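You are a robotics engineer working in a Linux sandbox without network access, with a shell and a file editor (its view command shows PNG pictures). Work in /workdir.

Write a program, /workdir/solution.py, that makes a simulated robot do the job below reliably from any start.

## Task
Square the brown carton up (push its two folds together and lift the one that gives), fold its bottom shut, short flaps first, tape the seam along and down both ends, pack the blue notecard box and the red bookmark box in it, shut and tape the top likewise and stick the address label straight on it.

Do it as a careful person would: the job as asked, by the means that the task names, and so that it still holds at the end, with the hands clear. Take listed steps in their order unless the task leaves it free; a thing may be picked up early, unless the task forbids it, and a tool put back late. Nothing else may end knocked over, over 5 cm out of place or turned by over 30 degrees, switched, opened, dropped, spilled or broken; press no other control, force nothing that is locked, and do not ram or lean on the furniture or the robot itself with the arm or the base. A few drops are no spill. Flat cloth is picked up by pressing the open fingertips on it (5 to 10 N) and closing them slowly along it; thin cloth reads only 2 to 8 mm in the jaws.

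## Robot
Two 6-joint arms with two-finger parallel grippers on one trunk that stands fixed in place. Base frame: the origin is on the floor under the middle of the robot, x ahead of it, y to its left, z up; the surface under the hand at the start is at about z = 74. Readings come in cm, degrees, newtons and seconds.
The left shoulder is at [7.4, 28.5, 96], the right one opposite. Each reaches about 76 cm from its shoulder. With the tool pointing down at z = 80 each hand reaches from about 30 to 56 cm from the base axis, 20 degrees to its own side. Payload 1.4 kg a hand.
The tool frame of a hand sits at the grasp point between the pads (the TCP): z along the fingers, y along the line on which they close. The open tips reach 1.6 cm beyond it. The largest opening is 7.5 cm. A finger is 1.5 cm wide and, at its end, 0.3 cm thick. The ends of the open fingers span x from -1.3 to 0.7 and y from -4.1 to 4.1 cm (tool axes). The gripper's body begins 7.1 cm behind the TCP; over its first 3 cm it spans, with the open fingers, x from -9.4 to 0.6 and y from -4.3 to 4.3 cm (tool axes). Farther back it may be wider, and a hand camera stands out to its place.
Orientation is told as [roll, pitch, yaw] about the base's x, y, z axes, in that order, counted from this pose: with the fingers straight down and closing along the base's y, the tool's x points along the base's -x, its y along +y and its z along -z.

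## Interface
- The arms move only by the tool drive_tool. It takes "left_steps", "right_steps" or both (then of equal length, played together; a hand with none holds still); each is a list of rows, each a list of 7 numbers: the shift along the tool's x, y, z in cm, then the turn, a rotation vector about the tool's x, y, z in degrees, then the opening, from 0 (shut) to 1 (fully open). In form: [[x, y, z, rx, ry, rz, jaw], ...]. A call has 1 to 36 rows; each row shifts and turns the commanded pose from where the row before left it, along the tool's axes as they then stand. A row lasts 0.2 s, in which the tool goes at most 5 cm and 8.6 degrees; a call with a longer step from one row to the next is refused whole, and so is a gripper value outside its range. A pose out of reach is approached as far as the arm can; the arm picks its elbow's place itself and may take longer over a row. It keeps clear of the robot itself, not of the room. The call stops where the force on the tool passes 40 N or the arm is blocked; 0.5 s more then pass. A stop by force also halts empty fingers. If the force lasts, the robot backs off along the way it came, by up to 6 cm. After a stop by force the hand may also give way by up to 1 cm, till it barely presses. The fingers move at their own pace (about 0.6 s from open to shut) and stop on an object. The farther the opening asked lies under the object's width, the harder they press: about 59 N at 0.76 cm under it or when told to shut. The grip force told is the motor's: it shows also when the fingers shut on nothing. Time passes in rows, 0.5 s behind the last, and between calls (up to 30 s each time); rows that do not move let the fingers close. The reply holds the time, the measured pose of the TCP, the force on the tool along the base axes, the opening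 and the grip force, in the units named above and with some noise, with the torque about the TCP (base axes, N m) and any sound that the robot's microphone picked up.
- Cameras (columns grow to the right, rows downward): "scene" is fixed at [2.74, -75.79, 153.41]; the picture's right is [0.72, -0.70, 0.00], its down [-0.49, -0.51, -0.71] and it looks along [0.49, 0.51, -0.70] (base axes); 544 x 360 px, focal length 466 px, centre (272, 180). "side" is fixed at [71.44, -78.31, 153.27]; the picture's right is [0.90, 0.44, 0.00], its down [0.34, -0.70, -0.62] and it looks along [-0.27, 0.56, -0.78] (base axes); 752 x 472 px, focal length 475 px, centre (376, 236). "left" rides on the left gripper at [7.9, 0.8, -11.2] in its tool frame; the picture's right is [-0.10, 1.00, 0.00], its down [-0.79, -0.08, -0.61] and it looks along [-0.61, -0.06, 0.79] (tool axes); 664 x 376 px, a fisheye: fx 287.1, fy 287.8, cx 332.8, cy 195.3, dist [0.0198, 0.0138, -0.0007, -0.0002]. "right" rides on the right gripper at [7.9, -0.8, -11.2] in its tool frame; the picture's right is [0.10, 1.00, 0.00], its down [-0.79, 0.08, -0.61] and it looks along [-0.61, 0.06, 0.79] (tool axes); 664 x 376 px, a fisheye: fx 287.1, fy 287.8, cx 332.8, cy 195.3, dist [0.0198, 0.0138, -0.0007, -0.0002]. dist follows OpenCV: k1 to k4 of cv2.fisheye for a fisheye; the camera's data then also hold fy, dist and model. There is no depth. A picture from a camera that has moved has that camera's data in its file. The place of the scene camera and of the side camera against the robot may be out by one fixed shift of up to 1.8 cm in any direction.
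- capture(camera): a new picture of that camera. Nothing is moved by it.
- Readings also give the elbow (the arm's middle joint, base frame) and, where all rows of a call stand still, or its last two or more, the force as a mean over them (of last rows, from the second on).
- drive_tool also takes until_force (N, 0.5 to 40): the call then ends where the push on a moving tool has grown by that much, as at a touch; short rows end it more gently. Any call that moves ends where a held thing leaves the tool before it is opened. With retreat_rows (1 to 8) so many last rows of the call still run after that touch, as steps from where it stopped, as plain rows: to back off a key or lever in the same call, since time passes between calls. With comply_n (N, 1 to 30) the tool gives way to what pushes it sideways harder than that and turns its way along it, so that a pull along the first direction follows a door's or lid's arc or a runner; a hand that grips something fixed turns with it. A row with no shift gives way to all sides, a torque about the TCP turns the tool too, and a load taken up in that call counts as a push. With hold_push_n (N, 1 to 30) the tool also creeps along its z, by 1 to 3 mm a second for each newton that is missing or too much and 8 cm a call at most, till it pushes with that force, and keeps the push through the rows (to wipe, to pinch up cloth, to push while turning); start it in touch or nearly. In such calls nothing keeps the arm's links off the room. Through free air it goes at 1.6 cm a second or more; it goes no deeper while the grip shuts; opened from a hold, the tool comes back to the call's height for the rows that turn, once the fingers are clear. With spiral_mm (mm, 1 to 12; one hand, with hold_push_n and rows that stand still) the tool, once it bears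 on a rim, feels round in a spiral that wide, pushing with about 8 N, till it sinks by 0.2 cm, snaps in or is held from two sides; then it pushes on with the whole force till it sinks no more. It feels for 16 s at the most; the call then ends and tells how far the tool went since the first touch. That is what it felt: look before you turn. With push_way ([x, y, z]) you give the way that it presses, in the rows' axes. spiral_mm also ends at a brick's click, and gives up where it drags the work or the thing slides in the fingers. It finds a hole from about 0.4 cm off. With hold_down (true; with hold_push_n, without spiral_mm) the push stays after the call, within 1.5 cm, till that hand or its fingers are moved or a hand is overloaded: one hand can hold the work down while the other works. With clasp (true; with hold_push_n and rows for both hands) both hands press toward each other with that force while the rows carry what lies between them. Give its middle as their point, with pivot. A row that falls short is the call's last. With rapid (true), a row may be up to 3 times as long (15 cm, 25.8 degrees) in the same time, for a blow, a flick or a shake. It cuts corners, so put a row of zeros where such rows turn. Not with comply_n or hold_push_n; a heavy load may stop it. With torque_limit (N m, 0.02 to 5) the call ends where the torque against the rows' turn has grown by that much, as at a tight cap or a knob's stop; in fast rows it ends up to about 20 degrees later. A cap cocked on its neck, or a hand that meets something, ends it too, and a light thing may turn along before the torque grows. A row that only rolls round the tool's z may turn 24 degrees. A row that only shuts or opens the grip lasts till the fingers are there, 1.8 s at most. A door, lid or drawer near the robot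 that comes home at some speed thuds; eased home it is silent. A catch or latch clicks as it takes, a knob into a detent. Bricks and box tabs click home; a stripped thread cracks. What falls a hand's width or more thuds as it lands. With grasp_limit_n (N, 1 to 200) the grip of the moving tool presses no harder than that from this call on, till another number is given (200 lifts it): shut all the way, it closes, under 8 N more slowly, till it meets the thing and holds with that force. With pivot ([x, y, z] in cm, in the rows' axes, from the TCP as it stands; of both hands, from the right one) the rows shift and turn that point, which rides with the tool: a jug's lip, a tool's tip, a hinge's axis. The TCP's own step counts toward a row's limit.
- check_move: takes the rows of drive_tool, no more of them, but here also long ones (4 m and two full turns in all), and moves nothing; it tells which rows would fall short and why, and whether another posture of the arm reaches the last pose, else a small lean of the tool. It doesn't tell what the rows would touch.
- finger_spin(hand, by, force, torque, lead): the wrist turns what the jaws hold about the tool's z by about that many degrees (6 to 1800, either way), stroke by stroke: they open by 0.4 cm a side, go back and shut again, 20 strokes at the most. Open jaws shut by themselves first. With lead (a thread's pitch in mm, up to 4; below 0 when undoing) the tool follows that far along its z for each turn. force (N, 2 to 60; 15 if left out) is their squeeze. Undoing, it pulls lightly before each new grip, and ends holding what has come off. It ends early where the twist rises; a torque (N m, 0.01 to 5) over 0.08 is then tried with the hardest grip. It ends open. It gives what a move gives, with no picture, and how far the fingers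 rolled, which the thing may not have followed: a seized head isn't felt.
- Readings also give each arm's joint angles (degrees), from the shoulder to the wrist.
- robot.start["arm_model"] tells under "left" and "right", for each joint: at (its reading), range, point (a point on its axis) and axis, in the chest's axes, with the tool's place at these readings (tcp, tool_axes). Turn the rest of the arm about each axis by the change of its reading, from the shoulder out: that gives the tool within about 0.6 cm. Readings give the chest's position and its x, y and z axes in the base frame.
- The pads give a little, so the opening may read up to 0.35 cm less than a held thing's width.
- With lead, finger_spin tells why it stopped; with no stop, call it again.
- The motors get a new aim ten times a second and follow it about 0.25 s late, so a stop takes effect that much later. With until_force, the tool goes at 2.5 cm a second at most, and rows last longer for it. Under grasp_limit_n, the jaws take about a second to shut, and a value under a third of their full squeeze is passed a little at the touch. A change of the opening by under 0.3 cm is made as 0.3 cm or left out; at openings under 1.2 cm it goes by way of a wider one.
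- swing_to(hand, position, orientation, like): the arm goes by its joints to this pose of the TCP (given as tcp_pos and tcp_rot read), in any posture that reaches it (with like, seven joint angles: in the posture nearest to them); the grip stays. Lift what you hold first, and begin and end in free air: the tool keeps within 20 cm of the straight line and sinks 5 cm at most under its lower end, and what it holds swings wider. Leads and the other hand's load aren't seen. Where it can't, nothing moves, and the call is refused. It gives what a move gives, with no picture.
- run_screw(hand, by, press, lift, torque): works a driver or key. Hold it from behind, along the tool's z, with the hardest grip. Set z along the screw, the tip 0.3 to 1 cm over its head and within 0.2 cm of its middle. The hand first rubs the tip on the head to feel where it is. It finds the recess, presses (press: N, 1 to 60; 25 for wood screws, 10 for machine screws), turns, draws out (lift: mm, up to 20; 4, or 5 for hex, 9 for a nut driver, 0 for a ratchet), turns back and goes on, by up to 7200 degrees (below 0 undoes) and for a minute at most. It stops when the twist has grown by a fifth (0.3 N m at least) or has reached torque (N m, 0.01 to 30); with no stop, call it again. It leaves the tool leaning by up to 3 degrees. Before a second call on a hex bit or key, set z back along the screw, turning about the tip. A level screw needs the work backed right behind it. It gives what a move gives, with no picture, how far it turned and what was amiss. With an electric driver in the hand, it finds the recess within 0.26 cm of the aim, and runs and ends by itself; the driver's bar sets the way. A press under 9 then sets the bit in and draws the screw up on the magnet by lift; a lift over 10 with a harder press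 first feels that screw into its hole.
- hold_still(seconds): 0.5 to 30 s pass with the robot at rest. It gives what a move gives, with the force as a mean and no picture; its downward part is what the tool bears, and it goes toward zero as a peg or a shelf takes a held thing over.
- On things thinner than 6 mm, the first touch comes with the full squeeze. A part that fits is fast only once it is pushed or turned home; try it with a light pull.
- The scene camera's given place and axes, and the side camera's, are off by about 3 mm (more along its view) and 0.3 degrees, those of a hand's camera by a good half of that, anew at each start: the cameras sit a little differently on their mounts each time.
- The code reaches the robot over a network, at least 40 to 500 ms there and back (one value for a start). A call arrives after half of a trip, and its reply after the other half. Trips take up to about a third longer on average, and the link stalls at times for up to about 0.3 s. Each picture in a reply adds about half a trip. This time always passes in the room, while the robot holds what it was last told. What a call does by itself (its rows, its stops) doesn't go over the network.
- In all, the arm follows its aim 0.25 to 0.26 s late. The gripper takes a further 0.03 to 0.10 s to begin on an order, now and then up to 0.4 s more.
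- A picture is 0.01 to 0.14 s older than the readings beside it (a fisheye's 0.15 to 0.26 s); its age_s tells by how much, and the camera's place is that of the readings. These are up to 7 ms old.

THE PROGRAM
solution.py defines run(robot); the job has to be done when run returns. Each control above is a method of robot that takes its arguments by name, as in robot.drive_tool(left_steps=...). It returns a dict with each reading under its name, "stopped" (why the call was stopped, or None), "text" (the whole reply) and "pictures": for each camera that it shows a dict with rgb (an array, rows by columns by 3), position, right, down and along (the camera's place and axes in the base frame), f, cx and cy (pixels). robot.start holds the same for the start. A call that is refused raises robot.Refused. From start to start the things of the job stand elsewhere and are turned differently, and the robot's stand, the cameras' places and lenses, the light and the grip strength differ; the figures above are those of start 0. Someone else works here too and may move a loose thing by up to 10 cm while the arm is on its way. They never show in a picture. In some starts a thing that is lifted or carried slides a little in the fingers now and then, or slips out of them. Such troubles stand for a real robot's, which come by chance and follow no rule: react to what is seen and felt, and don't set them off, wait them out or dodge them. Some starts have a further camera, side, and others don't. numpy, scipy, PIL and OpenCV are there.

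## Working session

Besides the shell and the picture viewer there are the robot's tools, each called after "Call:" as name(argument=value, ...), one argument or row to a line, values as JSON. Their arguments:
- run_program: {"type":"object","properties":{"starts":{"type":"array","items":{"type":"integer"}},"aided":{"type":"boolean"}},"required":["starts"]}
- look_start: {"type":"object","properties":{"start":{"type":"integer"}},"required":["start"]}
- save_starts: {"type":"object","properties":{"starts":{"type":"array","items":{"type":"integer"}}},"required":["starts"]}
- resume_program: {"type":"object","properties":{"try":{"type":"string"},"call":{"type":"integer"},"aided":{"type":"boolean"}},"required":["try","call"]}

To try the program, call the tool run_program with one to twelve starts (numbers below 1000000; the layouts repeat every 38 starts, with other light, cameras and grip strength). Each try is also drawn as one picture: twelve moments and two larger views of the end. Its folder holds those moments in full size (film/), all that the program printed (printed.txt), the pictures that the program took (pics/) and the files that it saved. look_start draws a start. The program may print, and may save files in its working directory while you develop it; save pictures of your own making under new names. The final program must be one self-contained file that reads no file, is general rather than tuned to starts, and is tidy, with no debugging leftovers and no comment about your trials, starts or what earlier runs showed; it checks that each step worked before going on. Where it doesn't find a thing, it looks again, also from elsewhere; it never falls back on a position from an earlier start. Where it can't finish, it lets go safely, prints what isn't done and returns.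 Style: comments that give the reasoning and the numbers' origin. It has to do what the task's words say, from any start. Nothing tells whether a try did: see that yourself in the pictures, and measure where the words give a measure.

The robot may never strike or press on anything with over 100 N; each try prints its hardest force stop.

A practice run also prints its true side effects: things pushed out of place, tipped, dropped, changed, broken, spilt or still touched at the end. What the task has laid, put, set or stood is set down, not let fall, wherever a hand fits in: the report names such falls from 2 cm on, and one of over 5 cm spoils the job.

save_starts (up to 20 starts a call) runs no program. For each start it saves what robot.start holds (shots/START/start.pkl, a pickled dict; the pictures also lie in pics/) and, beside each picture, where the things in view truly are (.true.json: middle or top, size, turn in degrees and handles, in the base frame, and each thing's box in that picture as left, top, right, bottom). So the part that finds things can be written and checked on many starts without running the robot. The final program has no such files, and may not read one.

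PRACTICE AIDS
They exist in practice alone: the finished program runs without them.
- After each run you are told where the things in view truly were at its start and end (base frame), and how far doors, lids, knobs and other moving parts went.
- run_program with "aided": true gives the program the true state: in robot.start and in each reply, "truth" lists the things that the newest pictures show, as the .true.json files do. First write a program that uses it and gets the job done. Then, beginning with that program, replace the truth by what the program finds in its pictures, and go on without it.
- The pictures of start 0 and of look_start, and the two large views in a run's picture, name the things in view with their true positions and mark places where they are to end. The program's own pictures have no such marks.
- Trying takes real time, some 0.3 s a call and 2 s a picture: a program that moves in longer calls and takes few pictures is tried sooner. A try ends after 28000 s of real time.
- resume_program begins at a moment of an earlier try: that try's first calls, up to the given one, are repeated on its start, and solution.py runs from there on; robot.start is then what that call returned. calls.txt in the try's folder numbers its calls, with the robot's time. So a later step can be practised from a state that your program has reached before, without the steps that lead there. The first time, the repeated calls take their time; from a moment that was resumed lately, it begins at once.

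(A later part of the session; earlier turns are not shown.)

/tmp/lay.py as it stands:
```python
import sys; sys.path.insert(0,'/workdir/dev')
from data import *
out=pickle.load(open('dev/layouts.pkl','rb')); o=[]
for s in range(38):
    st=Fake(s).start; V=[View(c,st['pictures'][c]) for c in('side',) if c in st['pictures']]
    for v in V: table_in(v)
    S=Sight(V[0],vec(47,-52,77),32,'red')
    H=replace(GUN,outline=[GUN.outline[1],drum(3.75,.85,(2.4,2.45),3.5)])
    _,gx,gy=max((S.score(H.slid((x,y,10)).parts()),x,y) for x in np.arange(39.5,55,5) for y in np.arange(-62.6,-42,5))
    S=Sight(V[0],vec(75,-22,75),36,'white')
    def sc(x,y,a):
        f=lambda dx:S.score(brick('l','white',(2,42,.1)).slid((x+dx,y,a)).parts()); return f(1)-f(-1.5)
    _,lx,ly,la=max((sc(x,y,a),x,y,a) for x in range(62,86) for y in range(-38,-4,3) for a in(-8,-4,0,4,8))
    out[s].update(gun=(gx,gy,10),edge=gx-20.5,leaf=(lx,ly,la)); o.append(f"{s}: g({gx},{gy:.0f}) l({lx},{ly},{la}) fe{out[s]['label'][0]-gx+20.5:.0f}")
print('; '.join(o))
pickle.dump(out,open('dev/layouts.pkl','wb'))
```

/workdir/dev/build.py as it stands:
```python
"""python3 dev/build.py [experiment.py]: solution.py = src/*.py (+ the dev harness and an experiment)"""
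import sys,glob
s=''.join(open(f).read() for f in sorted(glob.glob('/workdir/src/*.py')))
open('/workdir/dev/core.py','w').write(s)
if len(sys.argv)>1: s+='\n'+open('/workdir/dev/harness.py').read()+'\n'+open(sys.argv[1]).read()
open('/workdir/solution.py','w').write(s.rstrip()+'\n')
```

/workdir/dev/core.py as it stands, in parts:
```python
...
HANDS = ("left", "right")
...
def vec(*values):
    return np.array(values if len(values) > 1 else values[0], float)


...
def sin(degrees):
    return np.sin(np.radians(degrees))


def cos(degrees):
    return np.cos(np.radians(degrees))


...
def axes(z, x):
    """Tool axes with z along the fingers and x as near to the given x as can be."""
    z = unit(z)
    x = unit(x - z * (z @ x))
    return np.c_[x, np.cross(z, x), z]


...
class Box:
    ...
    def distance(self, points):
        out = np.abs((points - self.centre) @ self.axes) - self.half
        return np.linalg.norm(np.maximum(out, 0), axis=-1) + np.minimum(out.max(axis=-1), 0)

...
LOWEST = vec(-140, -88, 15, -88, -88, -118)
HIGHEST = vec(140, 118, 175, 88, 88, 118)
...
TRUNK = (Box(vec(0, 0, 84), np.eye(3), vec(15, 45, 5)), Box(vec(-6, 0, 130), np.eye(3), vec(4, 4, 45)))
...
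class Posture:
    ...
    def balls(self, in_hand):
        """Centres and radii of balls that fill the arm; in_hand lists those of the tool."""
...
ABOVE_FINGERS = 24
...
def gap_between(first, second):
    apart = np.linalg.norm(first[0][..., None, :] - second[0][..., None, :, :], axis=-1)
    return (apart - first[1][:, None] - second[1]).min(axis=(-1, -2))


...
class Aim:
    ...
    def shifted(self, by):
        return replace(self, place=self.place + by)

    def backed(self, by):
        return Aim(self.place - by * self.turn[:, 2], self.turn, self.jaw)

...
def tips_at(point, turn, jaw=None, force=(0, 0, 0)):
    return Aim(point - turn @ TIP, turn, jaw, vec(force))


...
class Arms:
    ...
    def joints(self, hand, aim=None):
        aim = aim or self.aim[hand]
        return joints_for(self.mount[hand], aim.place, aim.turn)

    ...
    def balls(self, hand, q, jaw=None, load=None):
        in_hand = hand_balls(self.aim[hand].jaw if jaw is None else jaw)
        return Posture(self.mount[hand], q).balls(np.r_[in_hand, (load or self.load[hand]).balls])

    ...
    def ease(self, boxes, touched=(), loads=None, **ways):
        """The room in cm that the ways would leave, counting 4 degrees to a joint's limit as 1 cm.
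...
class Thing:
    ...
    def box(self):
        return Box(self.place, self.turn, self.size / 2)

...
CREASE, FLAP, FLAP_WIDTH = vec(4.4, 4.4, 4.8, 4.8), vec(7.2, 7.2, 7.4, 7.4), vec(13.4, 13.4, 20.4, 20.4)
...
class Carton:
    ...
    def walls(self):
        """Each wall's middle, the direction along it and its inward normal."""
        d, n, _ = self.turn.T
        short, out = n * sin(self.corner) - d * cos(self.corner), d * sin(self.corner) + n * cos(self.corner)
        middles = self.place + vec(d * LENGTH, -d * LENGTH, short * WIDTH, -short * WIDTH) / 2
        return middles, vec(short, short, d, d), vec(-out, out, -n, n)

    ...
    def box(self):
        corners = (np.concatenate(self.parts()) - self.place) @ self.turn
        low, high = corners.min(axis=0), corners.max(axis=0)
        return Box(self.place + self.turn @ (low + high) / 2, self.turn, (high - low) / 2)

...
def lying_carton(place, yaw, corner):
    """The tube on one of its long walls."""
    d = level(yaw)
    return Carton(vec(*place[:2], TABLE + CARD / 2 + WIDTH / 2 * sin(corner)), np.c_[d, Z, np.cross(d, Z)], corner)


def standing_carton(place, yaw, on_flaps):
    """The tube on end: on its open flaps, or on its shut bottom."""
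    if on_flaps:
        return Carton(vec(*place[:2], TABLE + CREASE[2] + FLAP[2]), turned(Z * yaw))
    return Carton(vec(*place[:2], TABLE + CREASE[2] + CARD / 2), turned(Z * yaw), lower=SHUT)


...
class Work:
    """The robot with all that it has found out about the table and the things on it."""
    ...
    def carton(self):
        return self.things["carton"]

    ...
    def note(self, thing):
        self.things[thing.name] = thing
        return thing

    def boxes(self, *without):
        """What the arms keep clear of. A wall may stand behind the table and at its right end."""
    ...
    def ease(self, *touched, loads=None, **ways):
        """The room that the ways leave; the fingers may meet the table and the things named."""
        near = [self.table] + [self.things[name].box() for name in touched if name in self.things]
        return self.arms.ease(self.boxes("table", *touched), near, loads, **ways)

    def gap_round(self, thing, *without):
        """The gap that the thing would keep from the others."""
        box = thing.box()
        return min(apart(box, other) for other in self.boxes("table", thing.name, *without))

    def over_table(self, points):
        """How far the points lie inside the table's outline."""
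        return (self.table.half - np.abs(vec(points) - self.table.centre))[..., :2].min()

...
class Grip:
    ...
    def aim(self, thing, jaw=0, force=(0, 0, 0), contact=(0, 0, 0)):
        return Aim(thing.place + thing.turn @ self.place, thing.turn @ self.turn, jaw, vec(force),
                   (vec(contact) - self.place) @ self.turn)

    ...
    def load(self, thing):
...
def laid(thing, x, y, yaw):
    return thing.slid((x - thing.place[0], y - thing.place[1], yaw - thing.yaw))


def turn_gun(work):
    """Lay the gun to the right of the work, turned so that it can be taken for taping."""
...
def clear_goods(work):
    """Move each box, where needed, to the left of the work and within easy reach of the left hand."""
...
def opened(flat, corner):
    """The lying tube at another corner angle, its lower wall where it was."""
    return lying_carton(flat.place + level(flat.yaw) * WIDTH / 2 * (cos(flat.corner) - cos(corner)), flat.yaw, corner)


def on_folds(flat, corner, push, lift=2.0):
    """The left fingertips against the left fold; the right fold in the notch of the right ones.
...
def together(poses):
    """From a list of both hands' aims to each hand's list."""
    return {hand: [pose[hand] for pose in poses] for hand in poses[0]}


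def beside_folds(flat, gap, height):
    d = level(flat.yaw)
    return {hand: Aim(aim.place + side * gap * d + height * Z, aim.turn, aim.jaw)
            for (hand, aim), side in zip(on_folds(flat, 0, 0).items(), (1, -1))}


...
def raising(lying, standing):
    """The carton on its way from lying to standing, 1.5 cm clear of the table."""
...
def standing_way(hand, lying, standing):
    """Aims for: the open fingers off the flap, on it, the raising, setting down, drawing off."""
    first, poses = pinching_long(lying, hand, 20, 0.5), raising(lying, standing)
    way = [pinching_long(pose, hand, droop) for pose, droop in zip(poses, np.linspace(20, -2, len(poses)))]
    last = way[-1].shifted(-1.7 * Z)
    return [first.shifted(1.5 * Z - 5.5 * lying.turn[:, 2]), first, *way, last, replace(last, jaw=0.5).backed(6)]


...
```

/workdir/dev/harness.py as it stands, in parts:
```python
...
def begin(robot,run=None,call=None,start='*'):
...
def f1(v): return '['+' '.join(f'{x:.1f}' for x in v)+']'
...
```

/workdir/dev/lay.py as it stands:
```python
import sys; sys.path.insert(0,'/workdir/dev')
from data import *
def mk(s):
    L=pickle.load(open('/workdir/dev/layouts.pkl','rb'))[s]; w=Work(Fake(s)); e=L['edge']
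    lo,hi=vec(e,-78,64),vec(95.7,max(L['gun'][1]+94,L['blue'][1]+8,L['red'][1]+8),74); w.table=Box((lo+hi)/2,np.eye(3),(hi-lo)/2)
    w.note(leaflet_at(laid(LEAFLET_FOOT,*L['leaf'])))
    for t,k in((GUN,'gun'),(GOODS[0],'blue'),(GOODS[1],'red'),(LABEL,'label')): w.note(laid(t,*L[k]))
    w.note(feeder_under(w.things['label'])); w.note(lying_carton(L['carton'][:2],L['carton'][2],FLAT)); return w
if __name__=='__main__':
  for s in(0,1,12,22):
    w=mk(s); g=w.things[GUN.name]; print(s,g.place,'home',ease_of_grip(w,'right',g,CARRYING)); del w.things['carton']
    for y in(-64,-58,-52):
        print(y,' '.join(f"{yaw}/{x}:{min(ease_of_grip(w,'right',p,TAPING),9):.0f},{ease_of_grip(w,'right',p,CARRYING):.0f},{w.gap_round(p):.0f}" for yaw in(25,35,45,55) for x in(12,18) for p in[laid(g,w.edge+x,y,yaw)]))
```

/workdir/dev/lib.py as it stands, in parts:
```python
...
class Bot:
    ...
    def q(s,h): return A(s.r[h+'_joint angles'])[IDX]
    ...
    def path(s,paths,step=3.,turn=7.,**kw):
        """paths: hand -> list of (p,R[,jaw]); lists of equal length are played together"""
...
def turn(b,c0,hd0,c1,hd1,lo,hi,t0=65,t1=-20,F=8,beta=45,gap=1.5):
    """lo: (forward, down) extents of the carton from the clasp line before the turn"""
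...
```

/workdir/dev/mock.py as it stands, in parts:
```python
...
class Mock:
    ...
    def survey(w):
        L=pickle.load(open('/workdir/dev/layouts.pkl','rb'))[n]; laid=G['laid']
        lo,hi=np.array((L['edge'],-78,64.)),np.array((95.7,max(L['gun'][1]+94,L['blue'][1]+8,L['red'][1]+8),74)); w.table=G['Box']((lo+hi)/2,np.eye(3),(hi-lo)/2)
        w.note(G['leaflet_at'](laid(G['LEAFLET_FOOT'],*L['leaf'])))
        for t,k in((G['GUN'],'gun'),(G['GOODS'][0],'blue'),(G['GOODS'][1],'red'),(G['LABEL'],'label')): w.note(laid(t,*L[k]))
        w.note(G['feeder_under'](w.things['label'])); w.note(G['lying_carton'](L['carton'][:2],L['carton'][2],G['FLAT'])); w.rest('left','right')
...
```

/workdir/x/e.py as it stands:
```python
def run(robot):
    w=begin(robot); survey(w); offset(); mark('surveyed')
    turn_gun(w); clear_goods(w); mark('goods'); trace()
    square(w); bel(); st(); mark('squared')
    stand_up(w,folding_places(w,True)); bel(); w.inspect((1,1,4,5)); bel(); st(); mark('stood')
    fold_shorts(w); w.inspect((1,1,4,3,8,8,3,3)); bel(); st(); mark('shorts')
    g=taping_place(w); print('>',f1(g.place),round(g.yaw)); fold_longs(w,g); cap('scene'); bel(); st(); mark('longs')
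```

```bash
cd /workdir; cat src/20_eyes.py
```

```text
# ---------------------------------------------------------------- the cameras

class View:
    """A picture with its camera's place, axes (right, down, along) and lens."""

    def __init__(self, camera, picture):
        self.camera = camera
        self.rgb = picture["rgb"]
        self.place = vec(picture["position"])
        self.turn = Rotation.from_matrix(np.c_[picture["right"], picture["down"], picture["along"]]).as_matrix()
        self.focal = vec(picture["f"], picture.get("fy", picture["f"]))
        self.middle = vec(picture["cx"], picture["cy"])
        self.bend = [*picture["dist"][::-1], 1] if picture.get("model") == "fisheye" else None
        # Pixels that show the robot itself or what it holds.
        self.hidden = np.zeros(self.rgb.shape[:2], np.uint8)
        self.joints = None
        self.table_tint, self.table_light = np.zeros(3), 4.6

    def pixels(self, points):
        p = (points - self.place) @ self.turn
        if self.bend is None:
            return self.middle + self.focal * p[..., :2] / np.maximum(p[..., 2:], 1e-3)
        across = np.linalg.norm(p[..., :2], axis=-1, keepdims=True) + 1e-9
        angle = np.arctan2(across, p[..., 2:])
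        return self.middle + self.focal * p[..., :2] / across * angle * np.polyval(self.bend, angle ** 2)

    def sample(self, points):
        """The colours seen at a grid of points, and where the view of them is free."""
        at = self.pixels(points).astype(np.float32)
        colours = cv2.remap(self.rgb.astype(np.float32), at, None, cv2.INTER_LINEAR)
        free = cv2.remap(1 - self.hidden.astype(np.float32), at, None, cv2.INTER_LINEAR) > 0.99
        rays = points - self.place
        # A fisheye's picture ends in a black rim some 62 degrees off its axis.
        return colours, free & (rays @ self.turn[:, 2] > cos(60) * np.linalg.norm(rays, axis=-1))

    def hide(self, centres, radii):
        around = np.arange(0, 360, 24)[:, None]
        for centre, radius in zip(centres, radii):
            ray = centre - self.place
            far = np.linalg.norm(ray)
            if far > radius + 0.3 and ray @ self.turn[:, 2] > 0:
                a, b, _ = axes(ray, self.turn[:, 0] + 1e-3).T
                rim = centre + (a * cos(around) + b * sin(around)) * radius / np.sqrt(1 - (radius / far) ** 2)
                cv2.fillPoly(self.hidden, [np.clip(self.pixels(rim), -3000, 3000).astype(np.int32)], 1)


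class Eyes:
    """Takes pictures and puts their cameras where they truly are."""

    def __init__(self, robot, arms):
        self.robot, self.arms = robot, arms
        pictures = robot.start["pictures"]
        self.fixed = [camera for camera in ("scene", "side") if camera in pictures]
        # Each camera's place and axes, as told and as found: in its tool's frame, or else the room's.
        self.told = {}
        for camera in (*HANDS, *self.fixed):
            view = View(camera, pictures.get(camera) or robot.capture(camera=camera)["pictures"][camera])
            tool = arms.reading(camera) if camera in HANDS else Aim(np.zeros(3), np.eye(3))
            self.told[camera] = ((view.place - tool.place) @ tool.turn, tool.turn.T @ view.turn)
        self.seat = dict(self.told)

    def take(self, camera):
        view = View(camera, self.robot.capture(camera=camera)["pictures"][camera])
        if camera in HANDS:
            place, turn = self.told[camera]
            turn = view.turn @ turn.T
            view.joints = self.arms.bent_joints(camera, Aim(view.place - turn @ place, turn))
        self.locate(view)
        for hand in HANDS:
            own = hand == camera
            joints = view.joints if own else self.arms.joints(hand, self.arms.measured(hand))
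            centres, radii = self.arms.balls(hand, joints, self.arms.reading(hand).jaw)
            view.hide(centres, radii + (0.35 if own else 1.2))
        table_in(view)
        return view

    def locate(self, view):
        view.place, view.turn = self.seat[view.camera]
        if view.camera in HANDS:
            tool = Posture(self.arms.mount[view.camera], view.joints)
            view.place, view.turn = tool.place + tool.turn @ view.place, tool.turn @ view.turn


def tint_and_light(colours):
    """Log colour split into a part that shade does not change and the brightness."""
    logs = np.log(colours + 6)
    light = logs.mean(axis=-1)
    return logs - light[..., None], light


# ---------------------------------------------------------------- calibration

# The readings of the arms are off by some degrees a joint, which puts the fingers centimetres
# from where they are believed to be. The table's mottled top serves as a target: the same spot,
# seen from many postures, has to come out at the same place.
PER_CM = 3
PLAN = np.stack(np.broadcast_arrays(*np.ix_(np.arange(14, 96, 1 / PER_CM), np.arange(-78, 54, 1 / PER_CM)),
                                    TABLE), axis=-1)
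# Postures of the right arm (the left one mirrors them) in which each joint takes widely different
# angles while the camera looks at the table and the hand stays 15 cm above it.
SURVEY = vec((-25, 6, 84, 75, -18, -6), (-26, -26, 147, -3, 31, -86), (-24, -12, 130, 48, 70, -1),
             (-19, 18, 116, 65, 53, 100), (3, 24, 68, 73, -11, 67), (34, 42, 43, 69, 5, -102),
             (55, 22, 111, 61, -45, -96), (63, 21, 115, 27, -74, -61))
MIRROR = {"left": vec(-1, 1, 1, 1, -1, -1), "right": np.ones(6)}


def table_in(view):
    """On the plan's grid: the brightness seen and where that is bare table. Notes the table's colour."""
    colours, free = view.sample(PLAN)
    rays = PLAN - view.place
    free &= -rays[..., 2] > 0.4 * np.linalg.norm(rays, axis=-1)
    tint, light = tint_and_light(colours)
    grey = free & (np.abs(tint).max(axis=-1) < 0.25) & (light > 3) & (light < 5.3)
    if grey.sum() < 300:
        return light, np.zeros_like(grey)
    view.table_tint, view.table_light = np.median(tint[grey], axis=0), np.median(light[grey])
    bare = free & (np.abs(tint - view.table_tint).max(axis=-1) < 0.1) & (np.abs(light - view.table_light) < 0.6)
    return light, cv2.erode(bare.astype(np.uint8), np.ones((5, 5), np.uint8)) > 0


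def mottling(view):
    light, bare = table_in(view)
    bare = bare.astype(np.float32)
    fine, coarse = (cv2.GaussianBlur(light * bare, (0, 0), cm * PER_CM)
                    / (cv2.GaussianBlur(bare, (0, 0), cm * PER_CM) + 1e-4) for cm in (0.25, 1.2))
    return np.clip(fine - coarse, -0.07, 0.07) * bare, bare


def same_spots(first, second, reach):
    """Pairs of places on the plan at which two pictures show the same 8 cm patch of table."""
    half, reach, pitch = 4 * PER_CM, int(reach * PER_CM), 5 * PER_CM
    size = 2 * half + 1
    shared = np.minimum(*(cv2.blur(bare, (size, size)) for _, bare in (first, second))) > 0.85
    first, second = np.pad(first[0], half), np.pad(second[0], half + reach)
    pairs = []
    for i, j in np.argwhere(shared[::pitch, ::pitch]) * pitch:
        likeness = cv2.matchTemplate(second[i:i + size + 2 * reach, j:j + size + 2 * reach],
                                     first[i:i + size, j:j + size], cv2.TM_CCOEFF_NORMED)
        a, b = np.unravel_index(likeness.argmax(), likeness.shape)
        if likeness[a, b] > 0.65 and 0 < a < 2 * reach and 0 < b < 2 * reach:
            low, top, high = np.c_[likeness[a - 1:a + 2, b], likeness[a, b - 1:b + 2]]
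            peak = vec(a, b) - reach + (high - low) / (2 * (2 * top - low - high) + 1e-9)
            pairs.append((PLAN[i, j], PLAN[i, j] + np.r_[peak, 0] / PER_CM))
    return vec(pairs).reshape(-1, 2, 3)


def calibrate(eyes, views):
    """Find the arms' mounts and the cameras' seats. Returns the matches and their median error."""
    cameras = [*HANDS, *eyes.fixed]
    # Expected errors in cm and degrees. An arm: joint offsets, shoulder's place, its lean.
    # A camera: place and turn. Each picture's joints may have some play of their own.
    spread = [[3] * 6 + [0.7] * 3 + [1] * 2] * 2 + [[0.15] * 3 + [0.2] * 3] * 2
    spread += [[1] * 3 + [0.3] * 3] * len(eyes.fixed) + [[0.08] * 6 * len(views)]
    cuts, spread = np.cumsum([len(s) for s in spread])[:-1], np.concatenate(spread)

    def placed(guess):
        parts = np.split(guess * spread, cuts)
        for hand, e in zip(HANDS, parts):
            eyes.arms.mount[hand] = Mount(BELIEVED[hand].place + e[6:9], turned([*e[9:], 0]), e[:6])
        places, turns = np.zeros((len(views), 3)), np.zeros((len(views), 3, 3))
        for camera, e in zip(cameras, parts[2:]):
            place, turn = eyes.seat[camera] = eyes.told[camera][0] + e[:3], turned(e[3:]) @ eyes.told[camera][1]
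            own = [k for k, view in enumerate(views) if view.camera == camera]
            if camera in HANDS:
                tool = Posture(eyes.arms.mount[camera],
                               vec([views[k].joints for k in own]) + parts[-1].reshape(-1, 6)[own])
                place, turn = tool.place + tool.turn @ place, tool.turn @ turn
            places[own], turns[own] = place, turn
        return places, turns

    def misses(guess):
        places, turns = placed(guess)
        directions = np.einsum("nkij,nkj->nki", turns[pairs], rays)
        stretch = (TABLE - places[pairs][..., 2]) / directions[..., 2]
        spots = places[pairs] + directions * stretch[..., None]
        # Divided by the stretch, or the fit would gain by shrinking the whole scene.
        return (spots[:, 0, :2] - spots[:, 1, :2]) / stretch.mean(axis=1)[:, None]

    def costs(guess):
        e = misses(guess) / tolerance
        return np.r_[(e / (1 + (e ** 2).sum(axis=1, keepdims=True) / 2) ** 0.4).ravel(), guess]

    guess = np.zeros(len(spread))
    for reach, tolerance in ((8, 1), (3, 0.25), (1.2, 0.07)):
        patterns = [mottling(view) for view in views]
        pairs, rays = [], []
        for i, j in combinations(range(len(views)), 2):
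            spots = same_spots(patterns[i], patterns[j], reach)
            if len(spots) >= 3:
                pairs += [(i, j)] * len(spots)
                rays += [[(spot - views[k].place) @ views[k].turn for spot, k in zip(two, (i, j))]
                         for two in spots]
        if len(pairs) < 30:
            return len(pairs), np.inf
        pairs, rays = np.array(pairs), vec(rays)
        guess = least_squares(costs, guess, max_nfev=20).x
        for view, place, turn in zip(views, *placed(guess)):
            view.place, view.turn = place, turn
    return len(pairs), np.median(np.abs(misses(guess)))
```

View /workdir/start0/pics/000_scene.png

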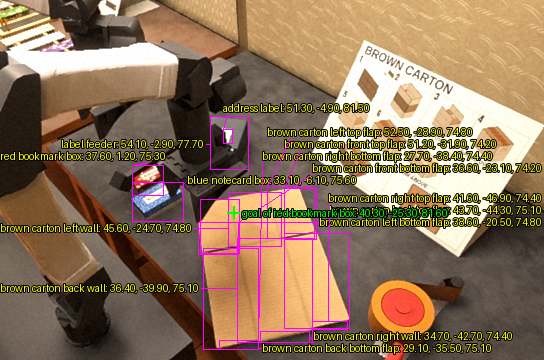

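View /workdir/start0/pics/000_side.png

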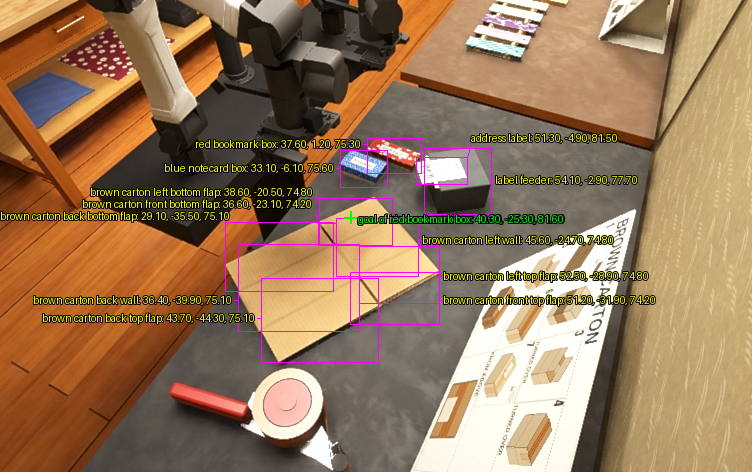

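```bash
cd /workdir; python3 dev/build.py x/e.py; cat dev/data.py | head -30; cat > /tmp/t1.py <<'E'
import sys; sys.path.insert(0,'/workdir/dev')
from lay import *
w=mk(18); print(w.edge,[(n,t.place.round(),round(t.yaw)) for n,t in w.things.items()])
flat0=w.carton
w.things={'carton':flat0}
for yaw in (70,90,110):
  for y in (-30,-24,-18,-12):
    o=[]
    for x in (36,42,48,54):
        flat=laid(flat0,x,y,yaw); w.note(flat)
        poses=[beside_folds(flat,2,6),beside_folds(flat,2,0),*(on_folds(flat,c,0) for c in (0,45,90))]
        P=together(poses)
        tube=opened(flat,85)
        o.append(f"x{x}: L{w.ease('carton',left=P['left']):.1f} R{w.ease('carton',right=P['right']):.1f} R2 {w.ease('carton',right=[on_folds(flat,c,0)['right'] for c in (115,140)]):.1f} p"+'/'.join(f"{w.ease('carton',**{h:standing_way(h,tube,tube)[:2]}):.1f}" for h in HANDS))
    print(yaw,y,' | '.join(o))
E
python3 /tmp/t1.py
```

```text
"""calibrated survey views of saved runs"""
import sys,pickle,glob,os,json; sys.path.insert(0,'/workdir/dev')
from core import *
import lib
np.set_printoptions(precision=2,suppress=True,linewidth=170)
class Fake:
    def __init__(s,start): s.start=pickle.load(open(f'/workdir/shots/{start%38}/start.pkl','rb'))
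def survey(d):
    start=int(d.split('start')[-1]); f=d+'/cal.pkl'
    r=Fake(start); a=Arms(r); e=Eyes(r,a)
    if os.path.exists(f): T,V,a.mount,e.seat=pickle.load(open(f,'rb'))
    else: T,V,e.told=pickle.load(open(d+'/views.pkl','rb'))
    W=[]
    for v in V: w=View.__new__(View); w.__dict__.update(v); W.append(w)
    if not os.path.exists(f):
        e.seat=dict(e.told); calibrate(e,W); pickle.dump((T,[w.__dict__ for w in W],a.mount,e.seat),open(f,'wb'))
    for w in W: table_in(w)
    return T,W,e

def overlay(sights,thing,k=1):
    o=[]
    for s in sights:
        im=np.clip(s.colours,0,255).astype('u1'); vt=np.stack([np.clip(-s.votes,0,1)*160,np.clip(s.votes,0,1)*200,(s.votes==0)*120],-1).astype('u1')
        cs,_=cv2.findContours(s.cover(thing.parts()),cv2.RETR_LIST,cv2.CHAIN_APPROX_NONE)
        cv2.drawContours(im,cs,-1,(0,255,255),1); cv2.drawContours(vt,cs,-1,(255,255,255),1)
        o+=[cv2.resize(x,(int(220*k),)*2) for x in(im,vt)]
    return o
29.0 [('leaflet', array([ 91., -19.,  84.]), 4), ('tape gun', array([ 50., -48.,  77.]), 10), ('blue notecard box', array([44.,  5., 76.]), -154), ('red bookmark box', array([41., 21., 75.]), 110), ('label', array([59., 10., 82.]), -69), ('label feeder', array([63., 12., 78.]), 21), ('carton', array([ 53., -18.,  75.]), -179)]
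70 -30 x36: L-0.3 R2.1 R2 11.6 p0.3/-21.9 | x42: L-0.3 R7.0 R2 13.7 p3.1/-9.5 | x48: L-0.3 R7.0 R2 12.6 p7.5/-2.4 | x54: L-0.3 R7.0 R2 10.8 p9.2/1.0
70 -24 x36: L6.9 R0.6 R2 11.1 p0.3/-29.8 | x42: L-0.3 R6.6 R2 14.7 p3.1/-6.0 | x48: L-0.3 R7.0 R2 14.1 p6.2/-1.2 | x54: L-0.3 R7.0 R2 12.1 p7.9/1.3
70 -18 x36: L7.3 R0.6 R2 10.8 p0.3/-4.3 | x42: L-0.3 R6.6 R2 14.5 p3.1/-2.1 | x48: L-0.3 R7.0 R2 15.1 p5.0/0.3 | x54: L-0.3 R7.0 R2 13.0 p6.9/2.4
70 -12 x36: L7.3 R0.6 R2 11.4 p0.1/-1.3 | x42: L2.0 R6.6 R2 13.0 p2.2/0.8 | x48: L-0.3 R7.0 R2 13.6 p4.4/2.1 | x54: L-0.3 R7.0 R2 12.8 p6.5/3.7
90 -30 x36: L7.3 R4.8 R2 10.6 p-1.3/-10.0 | x42: L7.3 R3.1 R2 9.9 p0.6/-11.6 | x48: L-0.3 R-1.5 R2 8.3 p3.9/-2.4 | x54: L-0.3 R-1.4 R2 5.5 p6.7/2.2
90 -24 x36: L7.3 R7.0 R2 10.6 p-1.3/-12.9 | x42: L7.3 R6.5 R2 11.7 p0.6/-3.7 | x48: L7.3 R4.2 R2 10.0 p3.8/-2.1 | x54: L-0.3 R-0.3 R2 7.4 p6.4/1.3
90 -18 x36: L7.3 R7.0 R2 10.6 p-1.3/-19.7 | x42: L7.3 R7.0 R2 13.2 p0.6/-5.8 | x48: L7.3 R7.0 R2 11.4 p3.7/-1.7 | x54: L-0.3 R3.6 R2 8.6 p6.0/1.5
90 -12 x36: L7.3 R7.0 R2 10.6 p-1.3/-7.6 | x42: L7.3 R7.0 R2 14.2 p0.6/-2.7 | x48: L7.3 R7.0 R2 12.3 p3.4/0.0 | x54: L3.1 R7.0 R2 9.3 p4.5/2.3
110 -30 x36: L1.7 R-2.8 R2 7.2 p-1.8/-0.5 | x42: L7.3 R-5.2 R2 5.8 p-0.5/-2.5 | x48: L7.3 R-4.9 R2 3.5 p2.5/-4.9 | x54: L7.3 R-4.2 R2 -2.1 p4.9/-7.5
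110 -24 x36: L1.7 R2.0 R2 9.0 p-1.8/-3.3 | x42: L7.3 R-3.0 R2 7.6 p-0.5/-7.8 | x48: L7.3 R-3.6 R2 5.3 p2.5/-12.8 | x54: L7.3 R-3.0 R2 -0.4 p4.7/-13.9
110 -18 x36: L1.7 R4.8 R2 10.0 p-1.8/-7.2 | x42: L7.3 R1.3 R2 9.1 p-0.5/-13.8 | x48: L7.3 R-2.6 R2 6.7 p2.5/-9.8 | x54: L7.3 R-2.0 R2 1.7 p4.5/-6.2
110 -12 x36: L1.7 R7.0 R2 10.0 p-1.8/-11.5 | x42: L7.3 R4.3 R2 10.3 p-0.5/-2.8 | x48: L7.3 R-0.8 R2 7.7 p2.5/0.6 | x54: L7.3 R-0.9 R2 1.0 p4.3/3.7
```

```bash
cd /workdir; cat > x/e.py <<'E'
def run(robot):
    w=begin(robot); survey(w); turn_gun(w); clear_goods(w)
    flat0=w.carton; res=[]
    for s in product(w.edge + np.arange(8, 30, 2.5), range(-34, -8, 3), range(70, 125, 10)):
        flat=laid(flat0,*s); g=w.gap_round(flat)+1
        if g<0: continue
        poses=[beside_folds(flat,2,6),beside_folds(flat,2,0),*(on_folds(flat,c,0) for c in (0,45,90))]
        P=together(poses); tube=opened(flat,85)
        t=[g,w.over_table(flat.place)-4,w.ease('carton',left=P['left']),w.ease('carton',right=P['right']),w.ease('carton',**P),w.ease('carton',right=[on_folds(flat,c,0)['right'] for c in (115,140)]),
           w.over_table([aim.tip for aim in poses[1].values()]),max(w.ease('carton',**{h:standing_way(h,tube,tube)[:2]}) for h in HANDS)]
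        res.append((min(t),s,t))
    res.sort(key=lambda r:-r[0])
    print('>',w.edge,[(n[:4],f1(t.place[:2])) for n,t in w.things.items() if n!='label'])
    for r in res[:2]: print('>',f1(r[1]),f1(r[2]))
E
python3 dev/build.py x/e.py; python3 dev/mock.py 0 2 3 18 21 33
```

```text
0 ok 32c 223r 3p 2s > 24.0 [('leaf', '[83.0 -38.0]'), ('tape', '[39.0 -58.0]'), ('blue', '[33.0 25.0]'), ('red ', '[39.0 16.0]'), ('labe', '[54.1 -2.8]'), ('cart', '[40.1 -33.7]')] > [32.0 -13.0 80.0] [0.4 4.0 2.7 0.2 0.2 8.0 4.6 -0.1] > [39.5 -25.0 70.0] [0.9 11.5 -0.3 -0.8 -0.3 9.9 8.8 1.2]
2 ok 12c 85r 1p 3s > 24.0 [('leaf', '[80.8 -18.9]'), ('tape', '[39.0 -58.0]'), ('blue', '[36.7 18.8]'), ('red ', '[45.1 33.5]'), ('labe', '[61.1 17.7]'), ('cart', '[40.2 -15.3]')] > [39.5 -19.0 70.0] [7.6 11.5 4.3 2.7 2.7 12.9 8.8 1.2] > [39.5 -16.0 70.0] [10.1 11.5 2.4 4.1 2.4 13.0 8.8 1.2]
3 ok 22c 150r 2p 2s > 24.0 [('leaf', '[79.0 -26.0]'), ('tape', '[39.0 -58.0]'), ('blue', '[42.0 16.0]'), ('red ', '[31.7 23.0]'), ('labe', '[58.0 3.4]'), ('cart', '[35.7 -25.2]')] > [44.5 -13.0 110.0] [0.2 16.5 1.7 1.7 1.7 9.2 13.8 0.6] > [32.0 -13.0 80.0] [5.0 4.0 2.0 0.2 0.2 8.0 4.6 -0.1]
18 ok 22c 158r 2p 3s > 29.0 [('leaf', '[90.9 -19.0]'), ('tape', '[44.0 -58.0]'), ('blue', '[53.0 25.0]'), ('red ', '[40.8 20.9]'), ('labe', '[62.6 11.8]'), ('cart', '[52.9 -18.1]')] > [47.0 -13.0 100.0] [3.1 14.0 1.9 2.2 1.9 10.4 14.6 2.1] > [47.0 -10.0 100.0] [2.0 14.0 1.8 4.9 1.8 10.8 14.6 2.1]
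21 ok 12c 97r 1p 3s > 33.99999999999999 [('leaf', '[96.0 -17.0]'), ('tape', '[49.0 -58.0]'), ('blue', '[51.0 19.8]'), ('red ', '[39.8 17.4]'), ('labe', '[71.3 4.1]'), ('cart', '[47.3 -15.6]')] > [47.0 -13.0 80.0] [3.8 9.0 3.0 6.0 3.0 14.3 9.6 3.0] > [44.5 -16.0 80.0] [5.9 6.5 4.7 4.6 4.6 14.7 7.1 2.8]
33 ok 22c 158r 2p 3s > 29.0 [('leaf', '[92.0 -23.0]'), ('tape', '[44.0 -58.0]'), ('blue', '[41.0 21.1]'), ('red ', '[53.0 25.0]'), ('labe', '[60.2 9.0]'), ('cart', '[46.6 -22.0]')] > [44.5 -13.0 100.0] [1.1 11.5 2.4 1.5 1.5 11.4 12.1 0.7] > [37.0 -25.0 70.0] [6.1 4.0 3.0 1.3 1.3 11.8 1.3 0.7]
```

```bash
cd /workdir; cat > /tmp/t1.py <<'E'
import sys; sys.path.insert(0,'/workdir/dev')
from lay import *
w=mk(18)
flat0=w.carton
w.things={'carton':flat0}
def pinch(carton,hand,droop,off,lat,flip,jaw=0):
    d, n, u = carton.turn.T
    side = d if hand == "left" else -d
    point = carton.walls()[0][2] - (CREASE[2] + FLAP[2] - 2.5) * u+lat*side
    return tips_at(point, axes((u * cos(droop) - n * sin(droop)) * cos(off) - side * sin(off), flip*side), jaw)
def sway(hand,lying,standing,droop,off,lat,flip):
    first, poses = pinch(lying, hand, droop,off,lat,flip, 0.5), raising(lying, standing)
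    way = [pinch(pose, hand, dr,off,lat,flip) for pose, dr in zip(poses, np.linspace(droop, -2, len(poses)))]
    last = way[-1].shifted(-1.7 * Z)
    return [first.shifted(1.5 * Z - 4.5 * lying.turn[:, 2]), first, *way, last, replace(last, jaw=0.5).backed(6)]
S=standing_carton((42,-12),100,True)
for yaw in (60,75,90,105):
  for y in (-26,-14):
    o=[]
    for x in (33,37,41,45):
        tube=lying_carton((x,y),yaw,85); w.note(tube)
        r=sorted(((w.ease('carton',**{h:sway(h,tube,S,*v)}),h[0],v) for h in HANDS for v in product((20,35),(40,55,70,85),(0,6),(1,-1))),reverse=True)
        o.append(f"x{x}: {r[0][0]:.1f}{r[0][1]}{r[0][2]}")
    print(yaw,y,' | '.join(o))
E
python3 /tmp/t1.py
```

```text
60 -26 x33: 3.8l(35, 70, 6, 1) | x37: 5.2l(35, 55, 6, 1) | x41: 6.5l(35, 40, 6, 1) | x45: 6.5l(35, 40, 6, 1)
60 -14 x33: 3.5l(35, 70, 6, 1) | x37: 4.4l(35, 70, 6, 1) | x41: 5.7l(35, 40, 6, 1) | x45: 6.5l(35, 40, 6, 1)
75 -26 x33: 1.2l(35, 70, 6, 1) | x37: 3.2l(35, 70, 6, 1) | x41: 4.8l(35, 55, 6, 1) | x45: 6.5l(35, 40, 6, 1)
75 -14 x33: 1.2l(35, 70, 6, 1) | x37: 3.1l(35, 70, 6, 1) | x41: 4.7l(35, 55, 6, 1) | x45: 6.5l(35, 40, 6, 1)
90 -26 x33: -0.2l(35, 40, 6, 1) | x37: 1.6l(35, 40, 6, 1) | x41: 3.1l(35, 70, 6, 1) | x45: 5.2l(35, 40, 6, 1)
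90 -14 x33: -0.2l(35, 40, 6, 1) | x37: 1.6l(35, 40, 6, 1) | x41: 3.1l(35, 70, 6, 1) | x45: 5.2l(35, 40, 6, 1)
105 -26 x33: -0.3l(35, 40, 0, 1) | x37: 0.7l(35, 40, 6, 1) | x41: 2.5l(35, 55, 0, 1) | x45: 4.4l(35, 55, 0, 1)
105 -14 x33: -0.3l(35, 40, 0, 1) | x37: 0.7l(35, 40, 6, 1) | x41: 2.5l(35, 55, 0, 1) | x45: 4.4l(35, 55, 0, 1)
```

```bash
cd /workdir; cat >> dev/harness.py <<'E'
def why(w,*touched,loads=None,**ways):
    """what limits Work.ease"""
    a=w.arms; o=[]; B=[]
    names=['trunk','mast','wallx','wally']+[n for n in w.things if n not in touched]; boxes=list(TRUNK)+w.boxes('table',*touched)
    near=[('table',w.table)]+[(n,w.things[n].box()) for n in touched if n in w.things]
    for h,way in ways.items():
        way=way if isinstance(way,list) else [way]; q=vec([a.joints(h,x) for x in way]); s=np.minimum(q-LOWEST,HIGHEST-q); i,j=np.unravel_index(s.argmin(),s.shape); o.append((s.min()/4,f'{h[0]}J{j+1}={q[i,j]:.0f}@{i}'))
        c,r=a.balls(h,q,max(x.jaw or 0 for x in way),(loads or {}).get(h)); B.append((c,r))
        for n,b in zip(names,boxes):
            g=b.distance(c)-r
            if n in('trunk','mast'): g[:,:2]=99
            i,j=np.unravel_index(g.argmin(),g.shape); o.append((g.min(),f'{h[0]}b{j}-{n[:7]}@{i}'))
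        for n,b in near:
            g=b.distance(c[:,:ABOVE_FINGERS])-r[:ABOVE_FINGERS]+2; i,j=np.unravel_index(g.argmin(),g.shape); o.append((g.min(),f'{h[0]}b{j}~{n[:7]}@{i}'))
    if len(B)==2: g=gap_between(*B); o.append((g.min(),f'twin@{g.argmin()}'))
    return ' '.join(f'{t}:{v:.1f}' for v,t in sorted(o)[:2])
E
cat > x/e.py <<'E'
def run(robot):
    w=begin(robot); survey(w); turn_gun(w); clear_goods(w)
    flat0=w.carton
    for s in ((39.5,-25,70),(42,-28,80),(44,-28,90),(40,-25,80),(42,-30,70),(36,-20,80)):
        flat=laid(flat0,*s); g=w.gap_round(flat)+1
        poses=[beside_folds(flat,2,6),beside_folds(flat,2,0),*(on_folds(flat,c,0) for c in (0,45,90))]
        P=together(poses); tube=opened(flat,85); w.note(flat)
        print(s,round(g,1),'|',why(w,'carton',left=P['left']),'|',why(w,'carton',right=P['right']),'|',why(w,'carton',left=standing_way('left',tube,tube)[:2]))
E
python3 dev/build.py x/e.py; python3 dev/mock.py 0 3 -v
```

```text
(39.5, -25, 70) 0.9 | lb35-label f@1:-3.3 lb19-label@2:-1.6 | rb18-tape gu@1:-0.8 rb17-trunk@1:4.1 | lb18-trunk@0:1.2 lJ4=-69@0:4.7
(42, -28, 80) -0.2 | lb35-label f@1:-3.3 lb19-label@1:-1.6 | rb27-tape gu@1:-2.0 rb18~table@1:7.0 | lb18-trunk@0:1.0 lJ4=-62@0:6.6
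(44, -28, 90) 0.2 | lb35-label f@1:-2.4 lb19-label@2:-1.6 | rb26-tape gu@1:-3.7 rJ4=74@0:3.6 | lb18-trunk@0:1.0 lJ4=-56@1:8.1
(40, -25, 80) -0.2 | lb35-label f@1:-3.3 lb19-label@2:-1.6 | rb29-tape gu@1:-1.1 rb18~table@1:7.0 | lb18-trunk@0:0.7 lJ4=-66@0:5.4
(42, -30, 70) -0.2 | lb35-label f@1:-2.4 lb19-label@1:-1.5 | rb29-tape gu@1:-1.9 rb18~table@1:7.0 | lb18-trunk@0:3.1 lJ4=-62@0:6.6
(36, -20, 80) -0.2 | lb29-label f@2:0.8 lb18-label@2:1.8 | rb18-tape gu@1:0.6 rb17-trunk@1:4.2 | lb18-trunk@1:-0.5 lJ4=-75@1:3.2
0 ok 32c 223r 3p 1s
(39.5, -25, 70) 2.4 | lb19-label f@1:-2.2 lb19-label@1:-1.6 | rb18-tape gu@1:-0.8 rb17-trunk@1:4.1 | lb18-trunk@0:1.2 lJ4=-69@0:4.7
(42, -28, 80) -0.2 | lb19-label f@1:-2.1 lb19-label@1:-1.6 | rb27-tape gu@1:-2.0 rb18~table@1:7.0 | lb18-trunk@0:1.0 lJ4=-62@0:6.6
(44, -28, 90) 0.2 | lb19-label@1:-1.6 lb19-label f@1:-0.7 | rb26-tape gu@1:-3.7 rJ4=74@0:3.6 | lb18-trunk@0:1.0 lJ4=-56@1:8.1
(40, -25, 80) 1.4 | lb19-label f@1:-1.8 lb19-label@2:-1.6 | rb29-tape gu@1:-1.1 rb18~table@1:7.0 | lb18-trunk@0:0.7 lJ4=-66@0:5.4
(42, -30, 70) -0.2 | lb19-label@1:-1.0 lb19-label f@1:-0.9 | rb29-tape gu@1:-1.9 rb18~table@1:7.0 | lb18-trunk@0:3.1 lJ4=-62@0:6.6
(36, -20, 80) 5.1 | lb19-label f@1:-0.6 lb19-label@2:0.2 | rb18-tape gu@1:0.6 rb17-trunk@1:4.2 | lb18-trunk@1:-0.5 lJ4=-75@1:3.2
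3 ok 22c 150r 2p 0s
```

```bash
cd /workdir; python3 - <<'E'
import pickle
L=pickle.load(open('dev/layouts.pkl','rb'))
for n in sorted(range(38),key=lambda n:L[n]['label'][1]):
    l=L[n]; f=lambda k:'(%.0f,%.0f,%.0f)'%tuple(l[k])
    print(n,'e%.0f'%l['edge'],'lab',f('label'),'leaf',f('leaf'),'gun',f('gun'),'cart',f('carton'))
E
python3 - <<'E'
import json
for t in json.load(open('/workdir/shots/0/pics/000_side.true.json' if __import__('os').path.exists('/workdir/shots/0/pics/000_side.true.json') else __import__('glob').glob('/workdir/shots/0/**/*side*.true.json',recursive=True)[0])):
    if 'label' in t['name'] or 'gun' in t['name']: print(t)
E
```

```text
0 e24 lab (51,-5,-54) leaf (69,-38,0) gun (44,-63,10) cart (40,-34,59)
29 e19 lab (51,-5,-60) leaf (66,-29,-4) gun (40,-58,10) cart (34,-27,90)
32 e34 lab (53,-1,-94) leaf (76,-38,-8) gun (54,-58,10) cart (48,-30,106)
13 e34 lab (52,-1,-85) leaf (72,-26,0) gun (54,-63,10) cart (48,-33,77)
28 e24 lab (52,-1,-90) leaf (73,-35,0) gun (44,-63,10) cart (42,-32,90)
16 e19 lab (54,1,-86) leaf (65,-32,-4) gun (40,-58,10) cart (30,-26,100)
3 e24 lab (55,2,-60) leaf (65,-26,0) gun (44,-53,10) cart (36,-25,108)
31 e34 lab (68,2,-74) leaf (76,-32,0) gun (54,-53,10) cart (47,-25,110)
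20 e29 lab (60,4,-67) leaf (73,-29,-8) gun (50,-58,10) cart (46,-32,22)
8 e19 lab (58,4,-74) leaf (72,-17,-4) gun (40,-53,10) cart (41,-19,84)
27 e34 lab (52,4,-90) leaf (74,-29,0) gun (54,-58,10) cart (42,-27,90)
21 e34 lab (68,5,-98) leaf (82,-17,0) gun (54,-48,10) cart (47,-16,97)
7 e19 lab (50,6,-63) leaf (66,-17,4) gun (40,-53,10) cart (38,-26,83)
14 e29 lab (64,7,-102) leaf (72,-23,-4) gun (50,-53,10) cart (45,-26,94)
36 e24 lab (54,7,-63) leaf (69,-29,0) gun (44,-58,10) cart (39,-29,55)
25 e34 lab (57,7,-66) leaf (77,-38,-8) gun (54,-58,10) cart (54,-31,107)
24 e34 lab (63,8,-117) leaf (78,-29,-4) gun (54,-53,10) cart (50,-26,63)
19 e29 lab (64,8,-95) leaf (74,-26,-4) gun (50,-48,10) cart (51,-15,101)
26 e24 lab (54,9,-75) leaf (68,-29,-8) gun (44,-58,10) cart (48,-23,86)
10 e29 lab (57,9,-90) leaf (78,-20,0) gun (50,-53,10) cart (49,-23,75)
11 e29 lab (61,9,-76) leaf (71,-26,-4) gun (50,-48,10) cart (49,-17,104)
33 e29 lab (57,9,-90) leaf (78,-23,0) gun (50,-53,10) cart (47,-22,90)
35 e29 lab (55,9,-119) leaf (74,-17,0) gun (50,-58,10) cart (47,-26,65)
6 e29 lab (62,10,-101) leaf (69,-26,0) gun (50,-48,10) cart (48,-18,91)
18 e29 lab (59,10,-69) leaf (77,-20,4) gun (50,-48,10) cart (53,-18,181)
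30 e29 lab (61,10,-53) leaf (70,-26,-4) gun (50,-43,10) cart (49,-16,105)
12 e34 lab (68,11,-121) leaf (80,-38,4) gun (54,-53,10) cart (52,-20,100)
17 e24 lab (55,11,-117) leaf (68,-26,-8) gun (44,-48,10) cart (41,-17,113)
23 e29 lab (59,12,-108) leaf (75,-29,-8) gun (50,-53,10) cart (51,-25,123)
37 e19 lab (52,13,-98) leaf (67,-17,0) gun (40,-48,10) cart (33,-18,106)
4 e24 lab (54,14,-62) leaf (68,-11,4) gun (44,-43,10) cart (45,-13,68)
9 e29 lab (57,14,-90) leaf (77,-17,0) gun (50,-48,10) cart (47,-17,90)
5 e34 lab (55,14,-114) leaf (84,-38,8) gun (54,-43,10) cart (46,-17,101)
34 e29 lab (52,14,-80) leaf (76,-26,-4) gun (50,-58,10) cart (43,-20,103)
15 e29 lab (58,18,-97) leaf (71,-26,-4) gun (50,-48,10) cart (45,-16,72)
2 e24 lab (58,18,-97) leaf (67,-17,-8) gun (44,-43,10) cart (40,-15,81)
1 e19 lab (48,21,-59) leaf (62,-8,8) gun (40,-43,10) cart (36,-7,56)
22 e24 lab (50,26,-58) leaf (67,-20,0) gun (44,-43,10) cart (42,-14,105)Traceback (most recent call last):
  File "<stdin>", line 3, in <module>
TypeError: string indices must be integers, not 'str'
```

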